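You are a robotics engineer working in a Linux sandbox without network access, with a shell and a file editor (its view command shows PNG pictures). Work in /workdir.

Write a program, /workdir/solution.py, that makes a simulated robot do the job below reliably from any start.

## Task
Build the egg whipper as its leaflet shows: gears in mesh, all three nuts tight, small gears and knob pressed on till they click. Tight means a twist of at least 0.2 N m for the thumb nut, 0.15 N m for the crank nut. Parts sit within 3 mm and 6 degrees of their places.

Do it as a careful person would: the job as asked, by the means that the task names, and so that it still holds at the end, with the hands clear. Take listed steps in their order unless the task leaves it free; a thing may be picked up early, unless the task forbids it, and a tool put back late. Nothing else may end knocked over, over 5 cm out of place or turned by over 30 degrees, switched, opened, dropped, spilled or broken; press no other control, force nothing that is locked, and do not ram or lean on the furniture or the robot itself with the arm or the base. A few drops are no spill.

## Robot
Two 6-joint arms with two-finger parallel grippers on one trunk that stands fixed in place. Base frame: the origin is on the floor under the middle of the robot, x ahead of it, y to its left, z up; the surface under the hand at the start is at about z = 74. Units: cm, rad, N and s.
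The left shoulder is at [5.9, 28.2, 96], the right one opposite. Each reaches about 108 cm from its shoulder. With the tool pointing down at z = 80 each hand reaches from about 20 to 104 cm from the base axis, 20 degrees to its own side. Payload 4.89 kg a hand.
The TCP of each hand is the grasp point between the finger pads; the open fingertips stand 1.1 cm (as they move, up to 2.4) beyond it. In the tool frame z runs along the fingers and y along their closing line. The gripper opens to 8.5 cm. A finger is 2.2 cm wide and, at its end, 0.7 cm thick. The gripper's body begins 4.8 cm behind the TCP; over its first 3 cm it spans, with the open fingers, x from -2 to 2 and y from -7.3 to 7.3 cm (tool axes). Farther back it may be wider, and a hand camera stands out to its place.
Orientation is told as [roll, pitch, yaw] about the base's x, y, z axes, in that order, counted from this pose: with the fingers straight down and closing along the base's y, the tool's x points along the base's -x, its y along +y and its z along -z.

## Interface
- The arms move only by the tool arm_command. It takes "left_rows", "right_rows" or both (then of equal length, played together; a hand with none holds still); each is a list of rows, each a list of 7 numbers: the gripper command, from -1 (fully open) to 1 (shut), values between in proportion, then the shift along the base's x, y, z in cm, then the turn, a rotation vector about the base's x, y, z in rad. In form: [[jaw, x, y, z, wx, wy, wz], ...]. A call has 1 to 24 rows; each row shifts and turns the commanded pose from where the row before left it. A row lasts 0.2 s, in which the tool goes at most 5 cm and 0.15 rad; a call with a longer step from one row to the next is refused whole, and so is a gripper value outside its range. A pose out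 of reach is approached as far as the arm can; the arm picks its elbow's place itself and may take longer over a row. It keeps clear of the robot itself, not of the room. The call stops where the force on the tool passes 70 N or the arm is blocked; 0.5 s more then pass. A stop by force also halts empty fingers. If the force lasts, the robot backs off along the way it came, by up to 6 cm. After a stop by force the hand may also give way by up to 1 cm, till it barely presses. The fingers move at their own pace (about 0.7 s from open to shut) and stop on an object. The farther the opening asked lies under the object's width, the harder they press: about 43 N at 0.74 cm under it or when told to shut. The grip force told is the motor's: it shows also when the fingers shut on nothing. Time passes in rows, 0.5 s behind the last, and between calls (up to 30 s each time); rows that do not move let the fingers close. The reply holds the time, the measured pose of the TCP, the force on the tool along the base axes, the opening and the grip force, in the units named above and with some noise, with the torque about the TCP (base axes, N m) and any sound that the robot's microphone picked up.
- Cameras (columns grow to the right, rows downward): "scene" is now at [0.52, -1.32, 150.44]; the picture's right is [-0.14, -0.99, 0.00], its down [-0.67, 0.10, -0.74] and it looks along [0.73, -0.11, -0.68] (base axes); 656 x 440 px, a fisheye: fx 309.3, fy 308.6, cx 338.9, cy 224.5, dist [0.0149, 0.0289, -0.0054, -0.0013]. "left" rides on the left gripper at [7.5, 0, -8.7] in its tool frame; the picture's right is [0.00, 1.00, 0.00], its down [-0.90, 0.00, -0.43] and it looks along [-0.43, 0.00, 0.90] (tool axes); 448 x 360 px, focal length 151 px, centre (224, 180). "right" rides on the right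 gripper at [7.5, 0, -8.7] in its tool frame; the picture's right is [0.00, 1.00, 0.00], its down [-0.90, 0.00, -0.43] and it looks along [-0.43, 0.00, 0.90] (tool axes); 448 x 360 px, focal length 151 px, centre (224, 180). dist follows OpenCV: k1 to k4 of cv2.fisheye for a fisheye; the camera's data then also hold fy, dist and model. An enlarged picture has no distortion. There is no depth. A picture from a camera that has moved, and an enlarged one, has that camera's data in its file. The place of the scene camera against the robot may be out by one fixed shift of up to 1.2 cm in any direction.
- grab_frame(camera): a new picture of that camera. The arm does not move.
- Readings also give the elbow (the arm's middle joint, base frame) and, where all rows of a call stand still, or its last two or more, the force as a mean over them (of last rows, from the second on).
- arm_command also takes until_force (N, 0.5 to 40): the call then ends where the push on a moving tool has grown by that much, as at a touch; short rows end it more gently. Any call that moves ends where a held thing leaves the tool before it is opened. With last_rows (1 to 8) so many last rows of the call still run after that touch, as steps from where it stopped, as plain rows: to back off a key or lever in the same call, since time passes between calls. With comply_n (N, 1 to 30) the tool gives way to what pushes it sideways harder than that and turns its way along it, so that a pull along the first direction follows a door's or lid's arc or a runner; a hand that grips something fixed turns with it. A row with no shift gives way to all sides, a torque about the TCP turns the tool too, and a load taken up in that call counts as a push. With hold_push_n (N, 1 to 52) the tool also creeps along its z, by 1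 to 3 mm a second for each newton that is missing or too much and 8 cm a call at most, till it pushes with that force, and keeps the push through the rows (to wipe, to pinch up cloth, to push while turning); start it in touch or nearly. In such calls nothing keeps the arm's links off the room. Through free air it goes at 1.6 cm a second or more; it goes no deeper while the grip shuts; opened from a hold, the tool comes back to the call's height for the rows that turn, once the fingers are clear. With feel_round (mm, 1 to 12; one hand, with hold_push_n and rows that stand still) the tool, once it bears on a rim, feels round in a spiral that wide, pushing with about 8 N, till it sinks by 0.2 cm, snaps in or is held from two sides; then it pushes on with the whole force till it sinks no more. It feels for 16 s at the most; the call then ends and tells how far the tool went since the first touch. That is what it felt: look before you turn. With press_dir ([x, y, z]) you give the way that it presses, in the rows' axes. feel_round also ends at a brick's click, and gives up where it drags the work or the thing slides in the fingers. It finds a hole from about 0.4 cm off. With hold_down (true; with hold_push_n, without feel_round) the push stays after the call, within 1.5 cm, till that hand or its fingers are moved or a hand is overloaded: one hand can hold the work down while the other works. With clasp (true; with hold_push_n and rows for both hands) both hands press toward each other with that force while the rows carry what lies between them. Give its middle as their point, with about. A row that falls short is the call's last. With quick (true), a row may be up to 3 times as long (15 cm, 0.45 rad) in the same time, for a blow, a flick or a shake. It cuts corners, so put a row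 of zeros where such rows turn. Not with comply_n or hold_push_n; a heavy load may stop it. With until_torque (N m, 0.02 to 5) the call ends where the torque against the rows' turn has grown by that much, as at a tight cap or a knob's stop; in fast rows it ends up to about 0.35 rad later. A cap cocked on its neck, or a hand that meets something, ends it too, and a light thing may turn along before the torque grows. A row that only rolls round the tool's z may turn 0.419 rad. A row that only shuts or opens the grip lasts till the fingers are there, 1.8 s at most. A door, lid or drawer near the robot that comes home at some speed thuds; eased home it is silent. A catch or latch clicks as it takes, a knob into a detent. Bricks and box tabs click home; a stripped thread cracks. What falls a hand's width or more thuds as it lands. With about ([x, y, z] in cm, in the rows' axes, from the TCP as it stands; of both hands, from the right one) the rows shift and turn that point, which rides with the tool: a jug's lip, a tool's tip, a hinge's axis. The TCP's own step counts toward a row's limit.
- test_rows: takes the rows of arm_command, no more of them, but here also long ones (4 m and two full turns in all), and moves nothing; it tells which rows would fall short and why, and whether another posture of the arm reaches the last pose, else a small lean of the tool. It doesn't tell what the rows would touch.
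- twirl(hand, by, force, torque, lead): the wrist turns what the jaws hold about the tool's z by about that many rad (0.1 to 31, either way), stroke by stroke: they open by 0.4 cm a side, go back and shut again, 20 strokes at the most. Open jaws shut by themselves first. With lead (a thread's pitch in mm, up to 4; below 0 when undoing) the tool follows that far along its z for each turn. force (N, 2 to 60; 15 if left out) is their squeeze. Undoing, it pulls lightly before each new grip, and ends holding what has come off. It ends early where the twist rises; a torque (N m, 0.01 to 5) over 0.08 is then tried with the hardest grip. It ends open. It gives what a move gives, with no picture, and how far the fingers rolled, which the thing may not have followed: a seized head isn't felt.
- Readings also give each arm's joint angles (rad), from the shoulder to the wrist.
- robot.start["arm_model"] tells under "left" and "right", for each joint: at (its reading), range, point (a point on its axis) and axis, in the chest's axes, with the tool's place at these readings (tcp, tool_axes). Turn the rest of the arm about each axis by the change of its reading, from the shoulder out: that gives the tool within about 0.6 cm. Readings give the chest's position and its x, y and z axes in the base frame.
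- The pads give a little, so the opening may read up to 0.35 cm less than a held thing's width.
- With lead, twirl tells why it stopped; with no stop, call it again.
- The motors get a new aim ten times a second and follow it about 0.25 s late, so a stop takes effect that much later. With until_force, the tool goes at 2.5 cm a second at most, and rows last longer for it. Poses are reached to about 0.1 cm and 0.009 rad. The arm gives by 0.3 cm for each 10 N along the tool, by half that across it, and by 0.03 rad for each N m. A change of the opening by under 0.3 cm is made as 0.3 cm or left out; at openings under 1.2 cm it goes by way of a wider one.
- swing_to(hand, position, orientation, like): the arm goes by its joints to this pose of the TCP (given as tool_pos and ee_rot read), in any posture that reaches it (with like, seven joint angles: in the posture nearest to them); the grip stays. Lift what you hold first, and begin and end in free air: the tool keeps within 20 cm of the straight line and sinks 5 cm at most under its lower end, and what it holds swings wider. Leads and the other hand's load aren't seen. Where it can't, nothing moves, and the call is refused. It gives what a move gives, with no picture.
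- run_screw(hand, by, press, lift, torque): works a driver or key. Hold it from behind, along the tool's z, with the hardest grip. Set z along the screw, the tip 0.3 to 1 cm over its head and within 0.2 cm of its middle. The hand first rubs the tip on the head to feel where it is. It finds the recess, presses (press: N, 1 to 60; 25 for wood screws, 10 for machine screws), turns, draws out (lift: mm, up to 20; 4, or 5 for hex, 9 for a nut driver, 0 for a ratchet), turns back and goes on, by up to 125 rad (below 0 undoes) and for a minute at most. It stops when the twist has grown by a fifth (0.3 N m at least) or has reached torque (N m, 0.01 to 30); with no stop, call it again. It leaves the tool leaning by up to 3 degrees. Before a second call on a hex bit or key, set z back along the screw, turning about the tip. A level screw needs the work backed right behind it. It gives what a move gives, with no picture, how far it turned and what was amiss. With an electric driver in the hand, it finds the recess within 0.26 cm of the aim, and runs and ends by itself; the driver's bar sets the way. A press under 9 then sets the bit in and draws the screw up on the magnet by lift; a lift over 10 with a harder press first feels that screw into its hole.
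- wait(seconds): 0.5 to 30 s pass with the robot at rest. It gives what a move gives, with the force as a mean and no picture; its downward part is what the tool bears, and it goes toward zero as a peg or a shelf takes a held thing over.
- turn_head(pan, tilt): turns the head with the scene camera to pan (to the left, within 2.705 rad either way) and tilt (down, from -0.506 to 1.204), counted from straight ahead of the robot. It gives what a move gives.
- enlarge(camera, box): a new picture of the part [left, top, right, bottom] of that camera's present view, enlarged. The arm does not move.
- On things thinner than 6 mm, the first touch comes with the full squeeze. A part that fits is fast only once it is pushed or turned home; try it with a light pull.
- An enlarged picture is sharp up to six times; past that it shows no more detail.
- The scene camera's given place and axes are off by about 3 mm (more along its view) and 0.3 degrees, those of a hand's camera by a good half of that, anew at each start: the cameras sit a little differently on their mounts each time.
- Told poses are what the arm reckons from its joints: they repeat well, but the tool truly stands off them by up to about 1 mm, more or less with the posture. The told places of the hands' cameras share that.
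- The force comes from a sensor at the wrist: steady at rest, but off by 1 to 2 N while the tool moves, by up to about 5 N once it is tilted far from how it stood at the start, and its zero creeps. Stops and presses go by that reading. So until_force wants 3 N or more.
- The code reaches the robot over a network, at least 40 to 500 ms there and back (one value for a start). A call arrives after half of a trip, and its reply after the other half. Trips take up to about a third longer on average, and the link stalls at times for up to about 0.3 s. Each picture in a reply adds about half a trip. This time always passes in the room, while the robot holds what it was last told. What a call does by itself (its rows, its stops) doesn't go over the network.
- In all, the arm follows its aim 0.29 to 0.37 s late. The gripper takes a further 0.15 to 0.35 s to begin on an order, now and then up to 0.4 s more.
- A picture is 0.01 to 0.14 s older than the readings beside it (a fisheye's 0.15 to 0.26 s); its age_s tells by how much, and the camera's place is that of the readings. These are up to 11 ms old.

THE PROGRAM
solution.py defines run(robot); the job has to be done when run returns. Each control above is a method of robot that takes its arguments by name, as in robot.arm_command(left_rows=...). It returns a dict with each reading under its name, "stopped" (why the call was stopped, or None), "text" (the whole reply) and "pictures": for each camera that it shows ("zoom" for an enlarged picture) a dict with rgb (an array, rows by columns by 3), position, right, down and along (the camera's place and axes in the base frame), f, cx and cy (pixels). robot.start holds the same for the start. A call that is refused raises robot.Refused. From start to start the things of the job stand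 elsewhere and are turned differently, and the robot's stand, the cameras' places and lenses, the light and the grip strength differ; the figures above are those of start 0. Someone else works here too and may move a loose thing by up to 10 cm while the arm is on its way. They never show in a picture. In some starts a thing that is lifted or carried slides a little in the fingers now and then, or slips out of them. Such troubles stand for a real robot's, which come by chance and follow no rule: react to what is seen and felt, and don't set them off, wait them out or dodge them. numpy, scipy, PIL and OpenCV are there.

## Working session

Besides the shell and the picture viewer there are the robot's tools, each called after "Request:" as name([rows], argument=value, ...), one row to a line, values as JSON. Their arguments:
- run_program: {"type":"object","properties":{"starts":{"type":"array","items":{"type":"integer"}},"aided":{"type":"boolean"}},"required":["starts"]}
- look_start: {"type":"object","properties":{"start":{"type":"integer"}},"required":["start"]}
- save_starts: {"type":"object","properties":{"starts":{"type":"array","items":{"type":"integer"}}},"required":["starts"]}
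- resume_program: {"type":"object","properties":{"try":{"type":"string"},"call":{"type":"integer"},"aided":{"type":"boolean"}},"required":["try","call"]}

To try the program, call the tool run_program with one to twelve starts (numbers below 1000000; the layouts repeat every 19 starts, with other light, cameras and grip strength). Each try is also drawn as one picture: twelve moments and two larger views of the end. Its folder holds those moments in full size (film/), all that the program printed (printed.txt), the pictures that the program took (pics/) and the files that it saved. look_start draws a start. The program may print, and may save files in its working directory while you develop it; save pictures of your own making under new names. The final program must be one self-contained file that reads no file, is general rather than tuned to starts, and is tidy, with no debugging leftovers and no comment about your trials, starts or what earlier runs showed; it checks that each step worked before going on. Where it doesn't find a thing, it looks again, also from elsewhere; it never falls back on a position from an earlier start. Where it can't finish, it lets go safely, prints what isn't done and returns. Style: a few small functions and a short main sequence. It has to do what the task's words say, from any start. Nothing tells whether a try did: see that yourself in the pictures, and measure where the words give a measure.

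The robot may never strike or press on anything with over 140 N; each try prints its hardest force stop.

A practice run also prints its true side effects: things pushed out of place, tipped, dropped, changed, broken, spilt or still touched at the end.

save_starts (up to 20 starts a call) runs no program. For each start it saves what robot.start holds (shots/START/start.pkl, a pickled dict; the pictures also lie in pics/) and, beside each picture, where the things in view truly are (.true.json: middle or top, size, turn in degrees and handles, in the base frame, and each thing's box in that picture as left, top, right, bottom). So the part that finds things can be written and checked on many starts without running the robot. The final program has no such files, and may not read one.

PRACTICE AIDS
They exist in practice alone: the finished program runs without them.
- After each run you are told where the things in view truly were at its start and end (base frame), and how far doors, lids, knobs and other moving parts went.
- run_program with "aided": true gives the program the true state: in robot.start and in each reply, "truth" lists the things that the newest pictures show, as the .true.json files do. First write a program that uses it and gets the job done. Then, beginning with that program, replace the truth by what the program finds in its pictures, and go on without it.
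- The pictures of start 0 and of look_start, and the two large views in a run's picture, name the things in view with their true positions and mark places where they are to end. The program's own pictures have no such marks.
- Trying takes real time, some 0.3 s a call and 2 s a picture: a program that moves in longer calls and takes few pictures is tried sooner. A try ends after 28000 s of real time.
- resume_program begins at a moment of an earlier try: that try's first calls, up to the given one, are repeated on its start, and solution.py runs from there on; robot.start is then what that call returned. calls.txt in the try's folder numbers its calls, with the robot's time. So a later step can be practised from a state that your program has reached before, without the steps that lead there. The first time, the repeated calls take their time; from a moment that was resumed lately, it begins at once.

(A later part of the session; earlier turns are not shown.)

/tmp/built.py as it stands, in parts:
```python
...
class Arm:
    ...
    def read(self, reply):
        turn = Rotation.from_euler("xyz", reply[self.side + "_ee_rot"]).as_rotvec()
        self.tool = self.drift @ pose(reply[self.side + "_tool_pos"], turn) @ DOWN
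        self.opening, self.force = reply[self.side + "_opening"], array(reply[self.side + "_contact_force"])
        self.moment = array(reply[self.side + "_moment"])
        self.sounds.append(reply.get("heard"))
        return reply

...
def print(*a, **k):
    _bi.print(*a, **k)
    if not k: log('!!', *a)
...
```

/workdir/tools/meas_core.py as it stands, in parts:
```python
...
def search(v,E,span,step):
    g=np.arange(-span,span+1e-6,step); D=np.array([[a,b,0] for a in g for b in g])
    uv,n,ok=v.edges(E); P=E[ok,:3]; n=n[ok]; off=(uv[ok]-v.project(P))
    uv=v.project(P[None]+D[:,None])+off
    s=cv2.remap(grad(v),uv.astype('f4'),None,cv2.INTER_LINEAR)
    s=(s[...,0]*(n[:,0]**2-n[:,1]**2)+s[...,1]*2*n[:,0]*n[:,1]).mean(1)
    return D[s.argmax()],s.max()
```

```bash
cd /workdir && cat tools/dev.py tools/vv.py
```

```text
# ======== development harness (not part of the final program)
import pickle as _pk, time as _tm, os as _os, sys as _sys
np.set_printoptions(precision=3, suppress=True, linewidth=170)
class _Robot:
    def __init__(s, r): s._r, s.n, s.start, s.Refused = r, 0, r.start, r.Refused
    def __getattr__(s, name):
        f = getattr(s._r, name)
        def call(**k):
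            out = f(**k); s.n += 1; s.t = out.get('time') or getattr(s, 't', 0); s.truth = out.get('truth') or getattr(s, 'truth', [])
            print('#%d' % (s.n + _BASECALL[0]), name, out['text'], file=_FULL, flush=True)
            side = 'left' if 'left_rows' in k or k.get('hand') == 'left' else 'right'
            opts = {a: b for a, b in k.items() if not a.endswith('_rows')}
            first = out['text'].split('\n')
            sound = [(a, b if len(str(b)) < 300 else '') for a, b in out.items() if not a.startswith(('left', 'right', 'chest', 'head', 'time', 'text', 'stopped', 'pictures', 'truth'))]
            if name in ('arm_command', 'twirl', 'wait') and ((opts and opts != {'until_force': 5.0}) or out['stopped'] or sound or name != 'arm_command'):
                log('  #%d r%.0f %s %s z=%.2f F=%s M=%s open=%.2f %s %s' % (s.n + _BASECALL[0], _tm.time() - _T0, name[:5], opts, out[side + '_tool_pos'][2], np.round(out[side + '_contact_force'], 1), np.round(out[side + '_moment'], 2), out[side + '_opening'], (out['stopped'] or '').replace('the force on the tool changed by as much as was asked; the commanded pose now lies on the row', 'FORCE').split("'s line")[0][:260], sound or ''))
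            s.last = out
            return out
        return call
_LOG = open('log.txt', 'w'); _FULL = open('full.txt', 'w')
def log(*a): print(*a, file=_LOG, flush=True)
_N = [0]
def _draw(views, kind, frame, edges, tag, bodies=[]):
    for v in views[-1:]:
        im = v.rgb.clip(0, 255).astype('u1').copy(); uv, n, ok = v.outline(placed(frame, visible(v, edges, frame, bodies + [(kind.blocks, frame)])))
        for a in uv[ok]: cv2.circle(im, tuple(int(x) for x in a * 16), 14, (0, 255, 0), -1, cv2.LINE_AA, 4)
        cv2.putText(im, tag, (3, 14), 0, .5, (255, 0, 255), 1); cv2.imwrite('v%03d.jpg' % _N[0], im[..., ::-1])
_refine = refine
def refine(views, kind, frame, spread, bodies, search=None, axes=shift(), above=-1.0):
    F, sup = _refine(views, kind, frame, spread, bodies, search, axes, above); _N[0] += 1; edges = kind.edges[kind.edges[:, 2] > above]
    log('  v%03d fit %s n=%d sup=%.2f at %s d=%s tilt=%s dyaw=%.3f' % (_N[0], kind.name, len(views), sup, F[:3, 3], (F - frame)[:3, 3] @ axes[:3, :3], F[:2, 2], turn_of(F @ inv(frame))[2]))
    _draw(views, kind, F, kind.edges if edges is None else edges, '%d %s %.2f' % (_N[0], kind.name, sup), bodies)
    if _KEEP: _pk.dump(([(v.rgb.clip(0,255).astype('u1'), v.eye, v.axes, v.focal, v.centre, v.tool, v.gripper) for v in views], kind.name, frame, spread, bodies, F), open('f%03d.pkl' % _N[0], 'wb'))
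    return F, sup
_KEEP = True
_KINDS = {k.name: k for k in SEARCH_ORDER}
def save_state(b, name):
    st = dict(things=[(t.kind.name, t.pose, t.mounted) for t in b.things], area=b.area, head=b.head_mount, call=b.robot.n + _BASECALL[0],
              arms=[(a.mount, a.jaw, (a.aim, a.drift), b.things.index(a.load) if a.load else None, a.hold) for a in b.arms])
    _pk.dump(st, open('state_%s.pkl' % name, 'wb')); log('== %s done: call %d t=%s real=%.0f' % (name, st['call'], b.robot.t, _tm.time() - _T0))
_BASECALL = [0]; _T0 = _tm.time()
def load_state(b, path):
    st = _pk.load(open(path, 'rb')); b.things = [Thing(_KINDS[n], p, m) for n, p, m in st['things']]; b.area = st['area']; b.head_mount = st['head']; _BASECALL[0] = st['call']
    for a, (m, j, aim, l, h) in zip(b.arms, st['arms']): a.mount, a.jaw, (a.aim, a.drift), a.load, a.hold = m, j, aim, None if l is None else b.things[l], h

_TRUE = {'base': 'whipper base', 'bowl': 'whipper bowl', 'deck': 'gear deck', 'bridge': 'bridge plate', 'sleeve': 'spacer sleeve', 'crank': 'crank arm', 'strainer': 'yolk strainer', 'knob': 'crank knob'}
def _base(b): return [t for t in b.things if t.kind is BASE][0]
def tru(b, word):
    for t in b.robot.truth:
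        w = moved(inv(_base(b).pose), array([t['centre']]))[0]
        if t['name'] == _TRUE.get(word, word) and norm(w[:2]) < 13: log('   TRUE', t['name'], 'W', w, 'yaw', t['yaw'], 'tilt', t.get('tilt'), t.get('foot_top_z'))
def snap(b, name, point=None, half=40):
    """scene camera close-up"""
    p = b.robot.grab_frame(camera='scene')['pictures']['scene'] if not hasattr(b, '_cam') else b._cam; b._cam = p
    q = array([p['right'], p['down'], p['along']]) @ ((_base(b).pose[:3, 3] + 10 * UP if point is None else point) - p['position'])
    r = np.hypot(*q[:2]); u = array([p['cx'], p['cy']]) + p['f'] * np.arctan2(r, q[2]) * q[:2] / r
    z = b.robot.enlarge(camera='scene', box=[int(x) for x in (*(u - half), *(u + half))])['pictures']['zoom']
    cv2.imwrite(name + '.jpg', z['rgb'][..., ::-1])
import traceback as _tb, builtins as _bi
cv2.setNumThreads(1)
def print(*a, **k):
    _bi.print(*a, **k)
    if not k: log('!!', *a)
_ALL_STEPS = list(STEPS); _RESUME = None; _STOP = 99
_mount, _take_stock, _run, _pick, _lower_into, _line_up, _set_down, _overview = mount, take_stock, run, pick, lower_into, line_up, set_down, overview
def mount(b, step):
    i = [s is step for s in _ALL_STEPS].index(True)
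    if i >= _STOP: raise SystemExit
    log('-- step', i, step.kind.name, 'call', b.robot.n + _BASECALL[0])
    _mount(b, step); tru(b, step.kind.name)
    if step.kind is THUMB_NUT: tru(b, 'base'); tru(b, 'bridge')
    save_state(b, 's%02d' % i)
def take_stock(b):
    if _RESUME: load_state(b, _RESUME); return
    _take_stock(b); log('stock', ' '.join('%s(%.0f,%.0f)' % (t.kind.name, *t.pose[:2, 3]) for t in b.things), 'head', b.head_mount[:2, 3]); save_state(b, 'cal')
def pick(b, arm, thing, tool, v):
    log('  pick', arm.side, thing.kind.name, thing.pose[:3, 3], 'tilt %.0f' % np.degrees(np.arccos(-tool[2, 2]))); _pick(b, arm, thing, tool, v); log('  held open=%.2f' % arm.opening)
def lower_into(arm, seat, step):
    log('  lined', (arm.load.pose - seat)[:2, 3], turn_of(arm.load.pose @ inv(seat)) * 1000); ok = _lower_into(arm, seat, step)
    log('  left', (arm.tool @ arm.hold - seat)[:3, 3], ok); return ok
def set_down(b, arm, places):
    t = arm.load; _set_down(b, arm, places); log('  set down at', t.pose[:3, 3], 'axis', t.pose[:3, 2])
def overview(b):
    v = _overview(b); _N[0] += 1; cv2.imwrite('v%03d.jpg' % _N[0], v.rgb.clip(0, 255).astype('u1')[..., ::-1]); log('  v%03d overview' % _N[0]); return v
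def run(robot):
    try: _run(_Robot(robot))
    except SystemExit: pass
    except Exception: log(_tb.format_exc()); _bi.print(_tb.format_exc()[-400:])
    log('END cpu %.0f real %.0f' % (_tm.process_time(), _tm.time() - _T0))
def resume(run, state):
    """state: 'cal' or 'sNN'"""
    global _RESUME, STEPS
    _RESUME = '/workdir/runs/%s/state_%s.pkl' % (run, state); STEPS = _ALL_STEPS[0 if state == 'cal' else int(state[1:]) + 1:]
"""vv.py RUN start/n start/n ... -> /tmp/vv.png montage of overlay pics"""
import sys,cv2,glob,numpy as np
def path(a):
    s,n=a.split('/'); return f'/workdir/runs/{int(sys.argv[1]):03d}_start{s}/'+(f'v{int(n):03d}.jpg' if n.isdigit() else n+'.jpg')
ims=[cv2.imread(path(a)) for a in sys.argv[2:]]
W,H=(336,270) if len(ims)>6 else (448,360)
def fit(im):
    s=min(W/im.shape[1],H/im.shape[0]); im=cv2.resize(im,None,fx=s,fy=s,interpolation=cv2.INTER_AREA); o=np.zeros((H,W,3),'u1'); o[:im.shape[0],:im.shape[1]]=im[:H,:W]; return o
ims=[fit(i) for i in ims]; c=min(4 if len(ims)>6 else 3,len(ims))
while len(ims)%c: ims.append(ims[0]*0)
cv2.imwrite('/tmp/vv.png',np.vstack([np.hstack(ims[i:i+c]) for i in range(0,len(ims),c)]))
```

```bash
cd /workdir && head -24 runs/022_start11/log.txt | cut -c1-200; grep -n -B12 -A3 -m1 "thumb nut is not in" runs/022_start11/log.txt | cut -c1-200
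```

```text
  v001 overview
  v002 fit base n=4 sup=0.46 at [49.717 -5.476 73.993] d=[-0.146 -0.358 -0.007] tilt=[ 0.001 -0.002] dyaw=-0.026
  v003 fit base n=4 sup=0.58 at [49.859 -5.318 74.048] d=[ 0.098 -0.026  0.048] tilt=[-0.002  0.001] dyaw=0.002
stock rack(74,-33) beater(82,-53) beater(42,-21) base(50,-5) deck(35,29) bridge(68,16) large gear(66,-8) small gear(61,-41) small gear(87,-32) funnel(74,-39) bowl(59,-27) leaflet(84,-5) egg tray(64,-5
== cal done: call 27 t=67.2 real=99
  v004 fit sleeve n=1 sup=1.00 at [33.492  0.53  74.045] d=[-0.016 -0.     0.045] tilt=[-0.  0.] dyaw=-0.000
  INSPECT sleeve True [33.492  0.53  74.045] tilt 0 TRUE [([33.4, 0.5, 75.3], 0)]
  pick left sleeve [33.492  0.53  74.045] tilt 0
  v005 fit sleeve n=2 sup=0.43 at [33.492  0.531 74.05 ] d=[-0.     0.001  0.005] tilt=[-0. -0.] dyaw=-0.000
!! Trouble: the sleeve has moved.
  #34 r114 wait {'seconds': 0.5} z=112.03 F=[ 0.1 -0.3  0.2] M=[0.05 0.01 0.01] open=8.53  
  #35 r115 wait {'seconds': 0.5} z=112.03 F=[-0.2 -0.2  0.5] M=[ 0.03 -0.04  0.  ] open=8.53  
  v006 fit sleeve n=1 sup=1.00 at [33.501  0.51  74.043] d=[-0.02   0.01   0.043] tilt=[-0.  0.] dyaw=-0.000
  INSPECT sleeve True [33.501  0.51  74.043] tilt 0 TRUE [([33.4, 0.5, 75.3], 0)]
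  pick left sleeve [33.501  0.51  74.043] tilt 0
  v007 fit sleeve n=2 sup=0.38 at [33.501  0.512 74.048] d=[0.    0.002 0.005] tilt=[-0. -0.] dyaw=-0.000
!! Trouble: the sleeve has moved.
  #41 r122 wait {'seconds': 0.5} z=111.98 F=[0.3 0.1 0.3] M=[-0.01  0.04  0.01] open=8.53  
  #42 r123 wait {'seconds': 0.5} z=111.98 F=[0.2 0.2 0.3] M=[-0.03  0.01  0.  ] open=8.53  
  v008 fit sleeve n=1 sup=1.00 at [33.503  0.511 74.045] d=[-0.024 -0.008  0.045] tilt=[-0. -0.] dyaw=-0.000
  INSPECT sleeve True [33.503  0.511 74.045] tilt 0 TRUE [([33.4, 0.5, 75.3], 0)]
  pick left sleeve [33.503  0.511 74.045] tilt 0
  v009 fit sleeve n=2 sup=0.39 at [33.502  0.508 74.052] d=[-0.001 -0.003  0.007] tilt=[-0.  0.] dyaw=-0.000
!! Trouble: the sleeve has moved.
61-  held open=2.75
62-  v027 fit thumb nut n=1 sup=0.83 at [ 45.676 -34.944  78.351] d=[0.002 0.    0.001] tilt=[ 0.002 -0.004] dyaw=0.000
63-  v028 fit thumb nut n=1 sup=0.81 at [ 37.945 -37.602  77.39 ] d=[ 0.001 -0.     0.001] tilt=[-0.867 -0.498] dyaw=0.000
64-  #115 r261 arm_c {'until_force': 5.0} z=76.69 F=[-1.7 -1.5  1.8] M=[ 0.21 -0.39  0.  ] open=2.75 stopped in row 12 (left hand): FORCE 
65-  set down at [ 37.795 -37.52   75.36 ] axis [-0.867 -0.498  0.   ]
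66-  v029 fit thumb nut n=1 sup=0.92 at [ 37.685 -37.707  75.368] d=[-0.019 -0.009  0.008] tilt=[-0.869 -0.496] dyaw=0.012
67-  v030 fit thumb nut n=1 sup=0.71 at [ 36.009 -38.708  75.353] d=[-0.121 -0.137 -0.007] tilt=[0.868 0.497] dyaw=0.014
68-  v031 fit thumb nut n=1 sup=0.91 at [ 37.659 -37.664  75.363] d=[-0.136 -0.144  0.003] tilt=[-0.87  -0.494] dyaw=-0.004
69-  INSPECT thumb nut True [ 37.659 -37.664  75.363] tilt 90 TRUE [([37.2, -38.1, 75.4], 90)]
70-  v032 overview
71-  pick left thumb nut [ 37.659 -37.664  75.363] tilt 49
72-  v033 fit thumb nut n=1 sup=0.73 at [ 38.061 -37.561  75.355] d=[ 0.403  0.103 -0.008] tilt=[-0.869 -0.495] dyaw=0.001
73:!! Trouble: the thumb nut is not in the fingers.
74-  #138 r306 wait {'seconds': 0.5} z=112.04 F=[ 0.4 -0.1  0.2] M=[0.03 0.06 0.03] open=4.25  
75-  #139 r307 wait {'seconds': 0.5} z=112.04 F=[0.3 0.2 0.5] M=[0.   0.05 0.02] open=4.25  
76-  v034 fit thumb nut n=1 sup=0.87 at [ 37.681 -37.725  75.374] d=[ 0.005 -0.058  0.014] tilt=[-0.869 -0.494] dyaw=-0.021
```

```bash
cd /workdir && for s in 16 18; do echo == $s; grep -E "DROP|INSPECT|RECOVERED|FAILED|!!" runs/022_start$s/log.txt | cut -c1-130 | sed 's/  */ /g' | head -70; done
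```

```text
== 16
 INSPECT sleeve True [83.814 23.738 73.974] tilt 0 TRUE [([83.8, 23.9, 75.3], 0)]
DROP 0 sleeve at [39.5 -1.5 83. ]
 INSPECT sleeve True [40.717 -5.646 74.881] tilt 90 TRUE [([39.7, -5.9, 74.9], 90)]
!! Trouble: the sleeve has moved.
 INSPECT sleeve True [39.897 -4.709 74.904] tilt 90 TRUE [([39.7, -5.9, 74.9], 90)]
 INSPECT sleeve True [34.925 10.471 73.985] tilt 0 TRUE [([34.9, 10.5, 75.3], 0)]
RECOVERED 0 sleeve [([35.0, 10.6, 78.3], 0)] call 108
 INSPECT thumb nut True [70. 31.604 74.034] tilt 0 TRUE [([70.0, 31.7, 74.8], 0)]
DROP 1 thumb nut at [39.5 -1.5 83. ]
 INSPECT thumb nut True [39.21 4.187 75.523] tilt 180 TRUE [([39.1, 4.3, 74.7], 180)]
!! Trouble: the thumb nut has moved.
 INSPECT thumb nut True [31.752 2.158 75.523] tilt 180 TRUE [([31.8, 2.2, 74.7], 180)]
 INSPECT thumb nut True [37.279 9.897 75.359] tilt 90 TRUE [([36.6, 9.9, 75.4], 90)]
 INSPECT thumb nut True [39.535 -1.63 74.041] tilt 0 TRUE [([39.5, -1.5, 74.8], 0)]
RECOVERED 1 thumb nut [([39.5, -1.5, 77.7], 1)] call 245
 INSPECT crank nut True [ 83.144 -10.494 73.989] tilt 0 TRUE []
DROP 2 crank nut at [66.5 34.5 83. ]
 INSPECT crank nut True [70.149 36.978 75.587] tilt 180 TRUE []
 INSPECT crank nut True [52.737 0.028 75.208] tilt 90 TRUE []
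 INSPECT crank nut True [ 44.607 -20.081 73.997] tilt 0 TRUE []
RECOVERED 2 crank nut [] call 355
 INSPECT funnel True [ 91.155 -31.896 73.97 ] tilt 0 TRUE [([91.1, -31.7, 77.3], 0)]
DROP 3 funnel at [38.5 25. 83. ]
 INSPECT funnel True [43.456 24.095 74.448] tilt 69 TRUE [([46.6, 24.7, 75.7], 69)]
 INSPECT funnel True [59.505 30.918 73.946] tilt 0 TRUE [([59.5, 31.0, 77.3], 0)]
RECOVERED 3 funnel [([59.5, 30.9, 80.2], 0)] call 441
 INSPECT beater True [ 42.249 -28.381 73.914] tilt 0 TRUE [([42.2, -28.2, 78.2], 0)]
DROP 4 beater at [ 41.5 -28.5 83. ]
 INSPECT beater True [ 45.95 -28.13 75.128] tilt 84 TRUE [([50.1, -28.9, 75.5], 85)]
 INSPECT beater True [36.999 5.594 73.931] tilt 0 TRUE [([37.0, 5.6, 78.2], 0)]
RECOVERED 4 beater [([37.0, 5.6, 81.3], 1)] call 534
 INSPECT small gear True [ 46.848 -42.013 74.054] tilt 0 TRUE [([46.8, -41.8, 74.8], 0)]
DROP 5 small gear at [ 41.5 -29. 83. ]
 INSPECT small gear True [ 47.477 -28.898 75.643] tilt 180 TRUE [([47.4, -28.7, 74.8], 180)]
 INSPECT small gear True [ 36.254 -24.139 74.042] tilt 0 TRUE [([36.2, -24.0, 74.8], 0)]
RECOVERED 5 small gear [([36.2, -24.0, 77.8], 0)] call 622
 INSPECT strainer True [ 91.743 -46.249 74.025] tilt 0 TRUE [([91.8, -46.0, 74.9], 0)]
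DROP 6 strainer at [ 44. -34.5 83. ]
 INSPECT strainer True [ 38.913 -31.743 75.881] tilt 180 TRUE [([38.9, -31.6, 74.9], 180)]
 INSPECT strainer True [ 41.25 -20.405 73.973] tilt 0 TRUE [([41.2, -20.2, 74.9], 0)]
RECOVERED 6 strainer [([41.2, -20.2, 77.9], 1)] call 710
 INSPECT thumb nut True [37.972 -7.604 74.034] tilt 0 TRUE [([37.9, -7.5, 74.8], 0)]
DROP 7 thumb nut at [ 38.5 -31.5 83. ]
 INSPECT thumb nut True [ 31.905 -31.209 75.519] tilt 180 TRUE [([32.0, -31.2, 74.7], 180)]
!! Trouble: the thumb nut is not in the fingers.
 INSPECT thumb nut True [ 32.017 -31.337 75.519] tilt 180 TRUE [([32.0, -31.2, 74.7], 180)]
 INSPECT thumb nut True [ 49.862 -28.685 75.383] tilt 90 TRUE [([50.5, -28.8, 75.4], 90)]
 INSPECT thumb nut True [37.256 -8.065 75.36 ] tilt 90 TRUE [([37.8, -8.3, 75.4], 90)]
 INSPECT thumb nut True [ 45.689 -22.027 74.007] tilt 0 TRUE [([45.6, -21.9, 74.8], 0)]
RECOVERED 7 thumb nut [([45.7, -21.9, 77.7], 0)] call 880
 INSPECT crank nut True [44.059 -0.548 73.997] tilt 0 TRUE []
DROP 8 crank nut at [39.5 -1.5 83. ]
 INSPECT crank nut True [39.476 9.127 73.999] tilt 0 TRUE []
RECOVERED 8 crank nut [] call 939
 INSPECT small gear True [76.441 34.961 74.003] tilt 0 TRUE [([76.4, 35.1, 74.8], 0)]
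DROP 9 small gear at [39.5 -1.5 83. ]
 INSPECT small gear True [40.451 -1.664 74.061] tilt 0 TRUE [([40.4, -1.5, 74.8], 0)]
RECOVERED 9 small gear [([40.4, -1.5, 77.8], 0)] call 996
== 18
 INSPECT sleeve True [70.855 25.504 73.984] tilt 0 TRUE [([70.8, 25.4, 75.3], 0)]
DROP 0 sleeve at [40.5 29.5 83. ]
 INSPECT sleeve True [48.324 25.491 74.879] tilt 90 TRUE [([49.4, 27.0, 74.9], 90)]
!! Trouble: the fingers met something beside the sleeve.
 INSPECT sleeve True [50.702 26.805 74.882] tilt 90 TRUE [([49.4, 27.1, 74.9], 90)]
 INSPECT sleeve True [37.989 20.644 73.983] tilt 0 TRUE [([38.0, 20.6, 75.3], 0)]
RECOVERED 0 sleeve [([37.9, 20.6, 78.3], 0)] call 112
 INSPECT thumb nut True [74.612 39.417 73.988] tilt 0 TRUE [([74.6, 39.4, 74.8], 0)]
DROP 1 thumb nut at [40.5 29.5 83. ]
 INSPECT thumb nut True [39.196 32.418 74.022] tilt 0 TRUE [([39.2, 32.3, 74.8], 0)]
RECOVERED 1 thumb nut [([39.2, 32.4, 77.7], 1)] call 167
 INSPECT crank nut True [70.45 -0.833 74.01 ] tilt 0 TRUE []
!! Trouble: the crank nut has moved.
 INSPECT crank nut True [67.975 -8.569 74.01 ] tilt 0 TRUE []
DROP 2 crank nut at [39. 23.5 83. ]
 INSPECT crank nut True [35.907 31.317 73.997] tilt 0 TRUE []
RECOVERED 2 crank nut [] call 236
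 INSPECT funnel True [ 71.011 -39.233 76.782] tilt 0 TRUE [([71.1, -39.2, 80.1], 0)]
DROP 3 funnel at [39. 23.5 83. ]
 INSPECT funnel True [45.276 35.003 80.706] tilt 180 TRUE [([45.3, 35.0, 77.3], 180)]
!! Trouble: the funnel cannot be gripped where it lies.
 INSPECT funnel True [45.31 35.037 80.707] tilt 180 TRUE [([45.3, 35.0, 77.3], 180)]
!! Trouble: the funnel cannot be gripped where it lies.
 INSPECT funnel True [45.313 35.037 80.698] tilt 180 TRUE [([45.3, 35.0, 77.3], 180)]
!! Trouble: the funnel cannot be gripped where it lies.
 INSPECT funnel True [45.306 35.03 80.701] tilt 180 TRUE [([45.3, 35.0, 77.3], 180)]
!! Trouble: the funnel cannot be gripped where it lies.
FAILED funnel the funnel cannot be gripped where it lies
 INSPECT beater True [ 70.978 -27.213 74.711] tilt 0 TRUE [([71.0, -27.2, 79.0], 0)]
DROP 4 beater at [80.5 17.5 83. ]
 INSPECT beater False [74.363 17.496 74. ] tilt 0 TRUE [([70.7, 16.6, 76.7], 63)]
 INSPECT beater False [31.523 35.613 75.117] tilt 84 TRUE [([70.7, 16.6, 76.7], 63)]
 INSPECT beater False [ 31.562 -36.358 75.117] tilt 84 TRUE [([62.8, -44.8, 78.2], 0)]
 INSPECT beater False [72.64 22.985 75.117] tilt 84 TRUE [([70.7, 16.6, 76.7], 63)]
 INSPECT beater True [71.8 23.328 75.107] tilt 84 TRUE [([70.7, 16.6, 76.7], 63)]
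!! Trouble: the beater cannot be gripped where it lies.
 INSPECT beater True [71.048 23.085 75.122] tilt 84 TRUE [([70.7, 16.6, 76.7], 63)]
!! Trouble: the beater cannot be gripped where it lies.
 INSPECT beater True [71.707 23.325 75.107] tilt 84 TRUE [([70.7, 16.6, 76.7], 63)]
!! Trouble: the beater cannot be gripped where it lies.
 INSPECT beater False [71.707 23.325 75.107] tilt 84 TRUE [([70.7, 16.6, 76.7], 63)]
 INSPECT beater False [31.711 35.826 75.117] tilt 84 TRUE [([70.7, 16.6, 76.7], 63)]
 INSPECT beater False [ 32.19 -37.137 75.117] tilt 84 TRUE [([62.8, -44.8, 78.2], 0)]
 INSPECT beater True [71.435 23.206 75.113] tilt 84 TRUE [([70.7, 16.6, 76.7], 63)]
!! Trouble: the beater cannot be gripped where it lies.
FAILED beater the beater cannot be gripped where it lies
 INSPECT small gear True [ 33.38 -21.34 74.035] tilt 0 TRUE [([33.4, -21.4, 74.8], 0)]
DROP 5 small gear at [82.5 16.5 83. ]
 INSPECT small gear True [82.082 13.848 73.988] tilt 0 TRUE [([82.1, 13.8, 74.8], 0)]
RECOVERED 5 small gear [([82.1, 13.8, 77.8], 0)] call 606
 INSPECT strainer True [ 81.628 -39.784 74.001] tilt 0 TRUE [([81.7, -39.7, 74.9], 0)]
DROP 6 strainer at [43.5 25. 83. ]
 INSPECT strainer False [44.457 24.35 74. ] tilt 0 TRUE [([35.2, 24.3, 74.9], 180)]
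 INSPECT strainer True [35.205 24.378 75.859] tilt 180 TRUE [([35.2, 24.3, 74.9], 180)]
 INSPECT strainer True [32.482 -4.894 73.969] tilt 0 TRUE [([32.5, -4.8, 74.9], 0)]
RECOVERED 6 strainer [([32.5, -4.8, 77.8], 0)] call 706
 INSPECT thumb nut True [ 40.074 -29.601 74.014] tilt 0 TRUE [([40.1, -29.5, 74.8], 0)]
DROP 7 thumb nut at [43.5 25. 83. ]
 INSPECT thumb nut True [42.96 25.005 74.058] tilt 0 TRUE [([43.0, 24.9, 74.8], 0)]
RECOVERED 7 thumb nut [([43.0, 24.9, 77.8], 1)] call 763
 INSPECT crank nut True [ 42.994 -41. 73.995] tilt 0 TRUE []
DROP 8 crank nut at [ 40.5 -35.5 83. ]
 INSPECT crank nut True [ 44.953 -37.199 73.998] tilt 0 TRUE []
RECOVERED 8 crank nut [] call 822
 INSPECT small gear True [36.57 17.993 74.061] tilt 0 TRUE [([36.6, 17.9, 74.8], 0)]
DROP 9 small gear at [39. 24. 83.]
 INSPECT small gear True [39.794 24.047 74.069] tilt 0 TRUE [([39.8, 24.0, 74.8], 0)]
RECOVERED 9 small gear [([39.8, 24.0, 77.8], 0)] call 878
```

```bash
cd /workdir && grep -n -B2 "has moved" runs/022_start14/log.txt runs/022_start16/log.txt runs/022_start18/log.txt | grep " fit " | cut -c1-170; python3 tools/vv.py 22 11/4 11/5 11/31 11/33 11/1
```

```text
runs/022_start14/log.txt-122-  v069 fit crank nut n=2 sup=0.39 at [30.351  8.548 75.554] d=[ 0.096  0.119 -0.013] tilt=[ 0. -0.] dyaw=-0.000
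runs/022_start14/log.txt-144-  v081 fit crank nut n=2 sup=0.26 at [39.843 12.332 75.235] d=[-0.    -0.003  0.004] tilt=[0.999 0.034] dyaw=0.000
runs/022_start14/log.txt-154-  v086 fit crank nut n=2 sup=0.40 at [39.866 12.285 75.255] d=[ 0.006 -0.033  0.001] tilt=[1.    0.017] dyaw=-0.009
runs/022_start14/log.txt-164-  v091 fit crank nut n=2 sup=0.40 at [39.857 12.363 75.269] d=[0.002 0.007 0.003] tilt=[ 1.    -0.019] dyaw=0.000
runs/022_start14/log.txt-395-  v213 fit crank nut n=2 sup=0.35 at [39.857 12.333 75.286] d=[0.002 0.    0.004] tilt=[1.    0.012] dyaw=-0.004
runs/022_start16/log.txt-21-  v011 fit sleeve n=2 sup=0.36 at [40.72  -5.628 74.879] d=[ 0.002  0.017 -0.003] tilt=[-0.996  0.089] dyaw=0.012
runs/022_start16/log.txt-70-  v036 fit thumb nut n=2 sup=0.00 at [39.19   4.191 75.531] d=[-0.02   0.003  0.008] tilt=[-0. -0.] dyaw=-0.000
runs/022_start18/log.txt-88-  v043 fit crank nut n=2 sup=0.00 at [70.449 -0.833 74.013] d=[-0.     0.     0.002] tilt=[-0. -0.] dyaw=-0.000
```

View /tmp/vv.png

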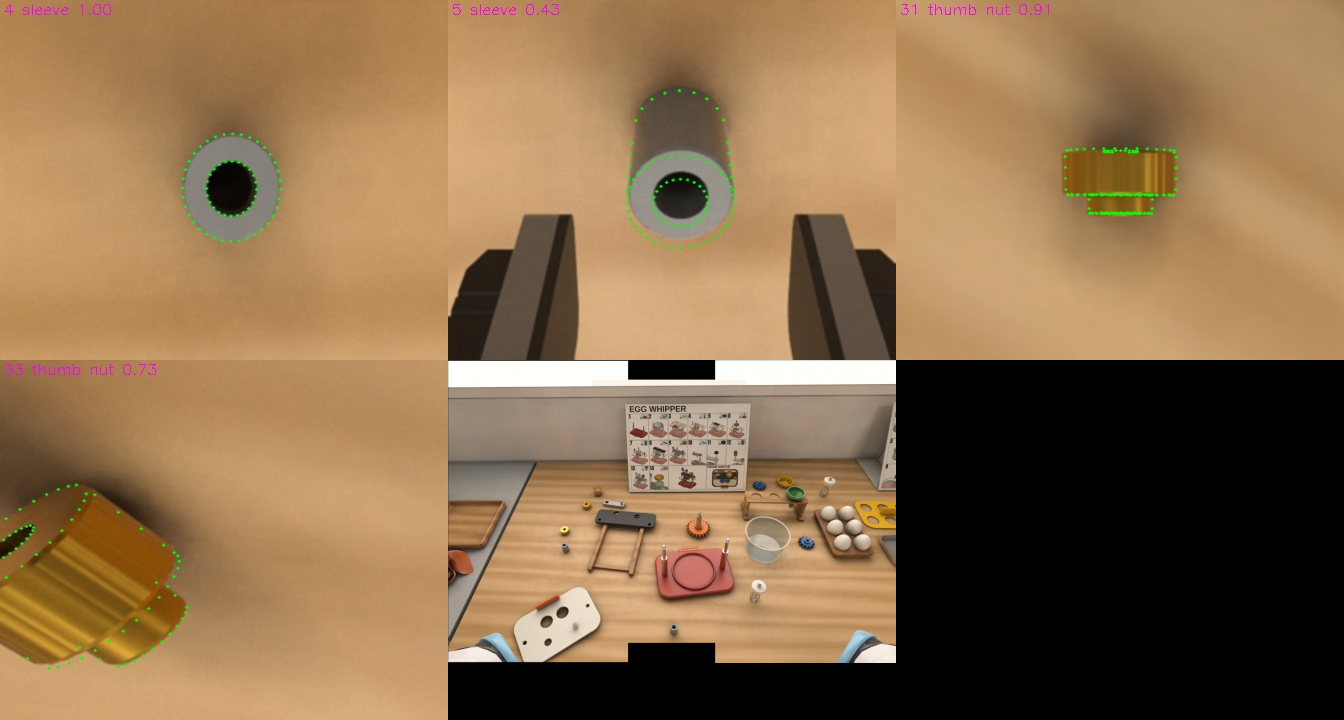

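```bash
cd /workdir && grep -n -E "^#13[0-4] " -A8 runs/022_start11/full.txt | grep -E "^[0-9]+.#|left_tool_pos|left_ee|left_joint|stop|short|reach" | cut -c1-330 | head -30; grep -h -o -i -E "(fell|falls|fall) short[^.]*\.|out of reach[^.]*\.|did not reach[^.]*\." runs/02[0-2]_start*/full.txt | sed 's/[0-9.]\+/N/g' | sort | uniq -c | sort -rn | head
```

```text
1511:#130 enlarge 3.63 times; it has an f, cx and cy of its own
1512:#131 enlarge 3.63 times; it has an f, cx and cy of its own
1513:#132 arm_command time: 228.2
1514-left_tool_pos: [34.74, -20.32, 91.75]
1515-left_ee_rot: [0.246, -0.665, 0.127]
1520-left_joint angles: [1.169, 0.654, 0.0, 1.41, 1.97, 2.269, 1.415]
1535:#133 arm_command time: 229.3
1536-left_tool_pos: [34.77, -20.3, 91.75]
1537-left_ee_rot: [0.244, -0.665, 0.127]
1542-left_joint angles: [1.169, 0.653, 0.0, 1.412, 1.972, 2.267, 1.414]
1557:#134 enlarge 6.00 times; it has an f, cx and cy of its own
1558-#135 arm_command time: 231.1
1559-left_tool_pos: [34.77, -20.3, 91.75]
1560-left_ee_rot: [0.244, -0.665, 0.127]
1565-left_joint angles: [1.169, 0.653, 0.0, 1.412, 1.972, 2.267, 1.414]
     35 out of reach, approached as far as the arm can: row N (row N: the arm would meet the other arm; short by N
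      2 out of reach, approached as far as the arm can: row N (row N: the arm would meet the robot's body; short by N
```

```bash
cd /workdir && grep -n -i "out of reach" runs/0{19,20,21,22}_start*/full.txt | sed 's/full.txt//; s/out of reach, approached as far as the arm can//' | cut -c1-250 | awk '{c[substr($0,1,18)]++; if (c[substr($0,1,18)]<4) print}'; sed -n 1513,1534p runs/022_start11/full.txt | cut -c1-300
```

```text
runs/021_start10/:1219:right hand : row 20 (row 20: the arm would meet the other arm; short by 2.3 cm and 0.017 rad)
runs/022_start11/:896:left hand : row 22 (row 22: the arm would meet the other arm; short by 0.4 cm and 0.0 rad)
runs/022_start11/:1522:left hand : row 20 (row 20: the arm would meet the other arm; short by 1.7 cm and 0.035 rad)
runs/022_start11/:1544:left hand : row 1 (row 1: the arm would meet the other arm; short by 3.2 cm and 0.0 rad)
runs/022_start14/:7748:right hand : row 22 (row 22: the arm would meet the other arm; short by 2.9 cm and 0.035 rad)
runs/022_start14/:7770:right hand : row 1 (row 1: the arm would meet the other arm; short by 3.0 cm and 0.0 rad)
runs/022_start14/:7793:right hand : row 1 (row 1: the arm would meet the other arm; short by 3.1 cm and 0.017 rad)
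runs/022_start16/:8920:left hand : row 22 (row 22: the arm would meet the other arm; short by 1.8 cm and 0.017 rad)
runs/022_start16/:8943:left hand : row 2 (row 2: the arm would meet the other arm; short by 1.4 cm and 0.0 rad)
#132 arm_command time: 228.2
left_tool_pos: [34.74, -20.32, 91.75]
left_ee_rot: [0.246, -0.665, 0.127]
left_contact_force: [0.3, 1.6, 1.5]
left_moment: [-0.21, 0.15, -0.1]
left_opening: 4.15
left_gripper_force: 0.1
left_joint angles: [1.169, 0.654, 0.0, 1.41, 1.97, 2.269, 1.415]
left_elbow: [15.4, 17.92, 129.69]
left hand out of reach, approached as far as the arm can: row 20 (row 20: the arm would meet the other arm; short by 1.7 cm and 0.035 rad)
right_tool_pos: [38.12, -52.95, 112.05]
right_ee_rot: [0.005, -0.004, 0.003]
right_contact_force: [0.0, 0.0, 0.7]
right_moment: [0.02, 0.0, 0.03]
right_opening: 4.25
right_gripper_force: 0.1
right_joint angles: [-0.74, -0.438, 0.0, 1.963, 1.524, 1.566, -0.744]
right_elbow: [-6.8, -29.29, 134.51]
left joints allow a turn about the tool's z of: [4.363, -1.571]
chest position: [-0.02, 0.01, 95.98]
chest axes: [[1.0, 0.0, 0.0], [0.0, 1.0, -0.0001], [0.0, 0.0001, 1.0]]
head pan, tilt: [0.0, 0.799]
```

```bash
cd /workdir && cat > /tmp/short.py <<'E'
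import re,glob,numpy as np
from scipy.spatial.transform import Rotation as R
near=[]
for f in sorted(glob.glob('runs/0[12][0-9]_start*/full.txt')):
    for blk in open(f).read().split('\n#'):
        if 'arm_command' not in blk[:30]: continue
        g=lambda k: np.array(eval(re.search(k+r': (\[.*?\])',blk).group(1)))
        for s,o,sg in(('left','right',1),('right','left',-1)):
            try: p,e,el,op=g(s+'_tool_pos'),g(s+'_ee_rot'),g(s+'_elbow'),g(o+'_tool_pos')
            except Exception: continue
            z=R.from_euler('xyz',e).as_matrix()@[0,0,-1]; w=p-24.2*z
            m=re.search(s+r' hand out of reach.*?\(row \d+: (.*?)\)',blk)
            if m: print(f[5:16],s,'tcp',p.round(0),'wrist',w.round(0),'other',op.round(0),m.group(1)[14:70])
            elif sg*w[1]<-15: near.append((round(np.hypot(w[0]-38,sg*w[1]+53)),f[5:16],s,p.round(0),w.round(0)))
near.sort(key=lambda t:t[0])
for n in near[:12]: print(n)
E
python3 /tmp/short.py | uniq -w 40 | cut -c1-170 | head -40
```

```text
021_start10 right tcp [28. 22. 90.] wrist [ 28.  22. 114.] other [ 38.  53. 112.] meet the other arm; short by 2.3 cm and 0.017 rad
022_start11 left tcp [ 36. -29.  87.] wrist [ 21. -21. 104.] other [ 38. -53. 112.] meet the other arm; short by 0.4 cm and 0.0 rad
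022_start11 left tcp [ 35. -20.  92.] wrist [ 21. -28. 110.] other [ 38. -53. 112.] meet the other arm; short by 1.7 cm and 0.035 rad
022_start11 left tcp [ 35. -21.  92.] wrist [ 21. -29. 110.] other [ 38. -53. 112.] meet the other arm; short by 1.1 cm and 0.017 rad
022_start11 left tcp [ 35. -20.  92.] wrist [ 21. -28. 110.] other [ 38. -53. 112.] meet the other arm; short by 1.6 cm and 0.035 rad
022_start11 left tcp [ 35. -22.  91.] wrist [ 24. -29. 112.] other [ 38. -53. 112.] meet the other arm; short by 3.6 cm and 0.07 rad
022_start11 left tcp [ 36. -24.  87.] wrist [ 25. -31. 107.] other [ 38. -53. 112.] meet the other arm; short by 1.7 cm and 0.0 rad
022_start11 left tcp [46. -7. 95.] wrist [ 40.  -7. 119.] other [ 75. -17.  81.] meet the other arm; short by 1.0 cm and 0.0 rad
022_start11 left tcp [46. -7. 94.] wrist [ 40.  -7. 118.] other [ 75. -17.  81.] meet the other arm; short by 0.4 cm and 0.0 rad
022_start11 left tcp [ 52. -13.  97.] wrist [ 47. -13. 120.] other [ 75. -17.  81.] meet the other arm; short by 1.0 cm and 0.0 rad
022_start11 left tcp [ 53. -13.  97.] wrist [ 47. -13. 120.] other [ 75. -17.  81.] meet the other arm; short by 2.6 cm and 0.0 rad
022_start11 left tcp [41. -5. 98.] wrist [ 37.  -5. 122.] other [ 75. -17.  81.] meet the other arm; short by 3.3 cm and 0.017 rad
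022_start11 left tcp [ 52. -13.  97.] wrist [ 47. -13. 120.] other [ 75. -17.  81.] meet the other arm; short by 1.1 cm and 0.0 rad
022_start11 left tcp [ 53. -13.  97.] wrist [ 47. -13. 120.] other [ 75. -17.  81.] meet the other arm; short by 2.5 cm and 0.0 rad
022_start14 right tcp [32. 26. 89.] wrist [ 19.  21. 108.] other [ 38.  53. 112.] meet the other arm; short by 2.9 cm and 0.035 rad
022_start14 right tcp [33. 26. 89.] wrist [ 19.  21. 108.] other [ 38.  53. 112.] meet the other arm; short by 3.0 cm and 0.0 rad
022_start14 left tcp [37. -1. 79.] wrist [20.  8. 94.] other [ 38. -53. 112.] meet the robot's body; short by 0.4 cm and 0.0 rad
022_start16 left tcp [ 31. -27.  87.] wrist [ 19. -17. 106.] other [ 38. -53. 112.] meet the other arm; short by 1.8 cm and 0.017 rad
022_start16 left tcp [ 31. -29.  84.] wrist [ 19. -19. 103.] other [ 38. -53. 112.] meet the other arm; short by 1.4 cm and 0.0 rad
(12, '021_start9/', 'left', array([ 40., -42.,  87.]), array([ 40., -42., 111.]))
(13, '021_start9/', 'left', array([ 43., -40.,  87.]), array([ 43., -40., 111.]))
(14, '021_start9/', 'left', array([ 42., -40.,  88.]), array([ 42., -40., 113.]))
(17, '022_start18', 'left', array([ 45., -37.,  80.]), array([ 45., -37., 104.]))
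(19, '019_start0/', 'left', array([ 43., -35.,  80.]), array([ 42., -35., 104.]))
```

```bash
cd /workdir && grep -m1 "^stock" runs/022_start11/log.txt | cut -c150-; awk '/FAILED thumb nut/{f=1} f{print} /crank nut cannot be found/{if(f)exit}' runs/022_start11/log.txt | cut -c1-150 | head -20; python3 -c "
import cv2; im=cv2.imread('runs/022_start11/v001.jpg'); print(im.shape); cv2.imwrite('/tmp/vv.png', im[150:900])"
```

```text
(74,-39) bowl(59,-27) leaflet(84,-5) egg tray(64,-52) strainer(89,-41) crank(78,23) thumb nut(77,30) thumb nut(65,35) sleeve(33,0) sleeve(58,33) knob(84,27) head [0.912 1.123]
FAILED thumb nut the thumb nut is not in the fingers
  #208 r430 wait {'seconds': 0.5} z=112.07 F=[0.  0.4 0.3] M=[-0.05 -0.02  0.03] open=4.25  
  #209 r431 wait {'seconds': 0.5} z=112.07 F=[-0.5  0.3  0.7] M=[-0.04 -0.09  0.02] open=4.25  
  v046 overview
!! Trouble: the crank nut cannot be found.
(1171, 1734, 3)
```

View /tmp/vv.png

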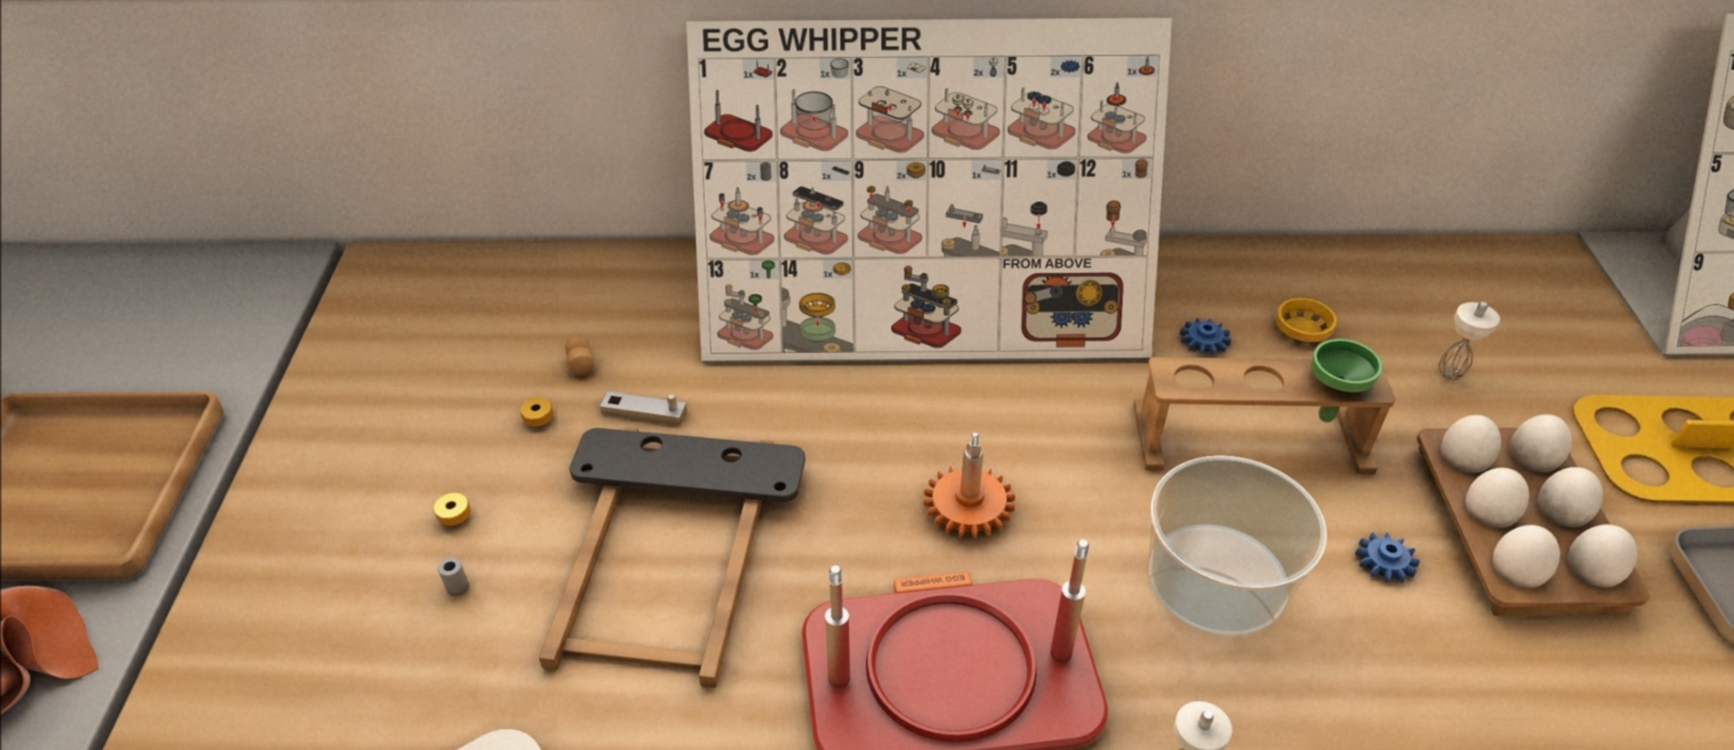

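```bash
cd /workdir && ls shots/11/pics; python3 -c "
import cv2,numpy as np,glob
a=cv2.imread('shots/11/pics/000_scene.png'); l=cv2.imread('shots/11/pics/000_left.png'); r=cv2.imread('shots/11/pics/000_right.png')
o=cv2.imread('runs/022_start11/v001.jpg')[780:,:900]
im=np.zeros((440+391,1560,3),'u1'); im[:440,:656]=a; im[:360,656:1104]=l; im[:360,1104:1552]=r; im[440:,:900]=o
cv2.imwrite('/tmp/vv.png',im)"; ls runs/022_start11/pics | wc -l; grep -n -E "^#(21[0-9]|22[0-9]|23[0-9]) " runs/022_start11/full.txt | cut -c1-60 | head -40 | tr '\n' ' '
```

```text
000_left.json
000_left.png
000_left.true.json
000_right.json
000_right.png
000_right.true.json
000_scene.json
000_scene.png
000_scene.true.json
406
2630:#210 arm_command time: 351.6 2651:#211 turn_head time: 352.9 2671:#212 enlarge 4.25 times; it has an f, cx and cy of its  2672:#213 enlarge 4.25 times; it has an f, cx and cy of its  2673:#214 enlarge 3.65 times; it has an f, cx and cy of its  2674:#215 enlarge 3.65 times; it has an f, cx and cy of its  2675:#216 enlarge 3.63 times; it has an f, cx and cy of its  2676:#217 enlarge 3.63 times; it has an f, cx and cy of its  2677:#218 arm_command time: 361.4 2698:#219 enlarge 2.06 times; it has an f, cx and cy of its  2699:#220 arm_command time: 366.4 2720:#221 arm_command time: 370.9 2741:#222 enlarge 2.10 times; it has an f, cx and cy of its  2742:#223 arm_command time: 376.0 2763:#224 arm_command time: 380.1 2784:#225 enlarge 1.96 times; it has an f, cx and cy of its  2785:#226 arm_command time: 384.4 2806:#227 arm_command time: 388.4 2827:#228 enlarge 1.96 times; it has an f, cx and cy of its  2828:#229 arm_command time: 393.2 2849:#230 arm_command time: 397.8 2870:#231 enlarge 1.92 times; it has an f, cx and cy of its  2871:#232 arm_command time: 402.4 2892:#233 arm_command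 time: 407.0 2913:#234 enlarge 1.91 times; it has an f, cx and cy of its  2914:#235 arm_command time: 412.2 2935:#236 arm_command time: 415.1 2956:#237 enlarge 1.91 times; it has an f, cx and cy of its  2957:#238 arm_command time: 418.6 2978:#239 arm_command time: 421.3 
```

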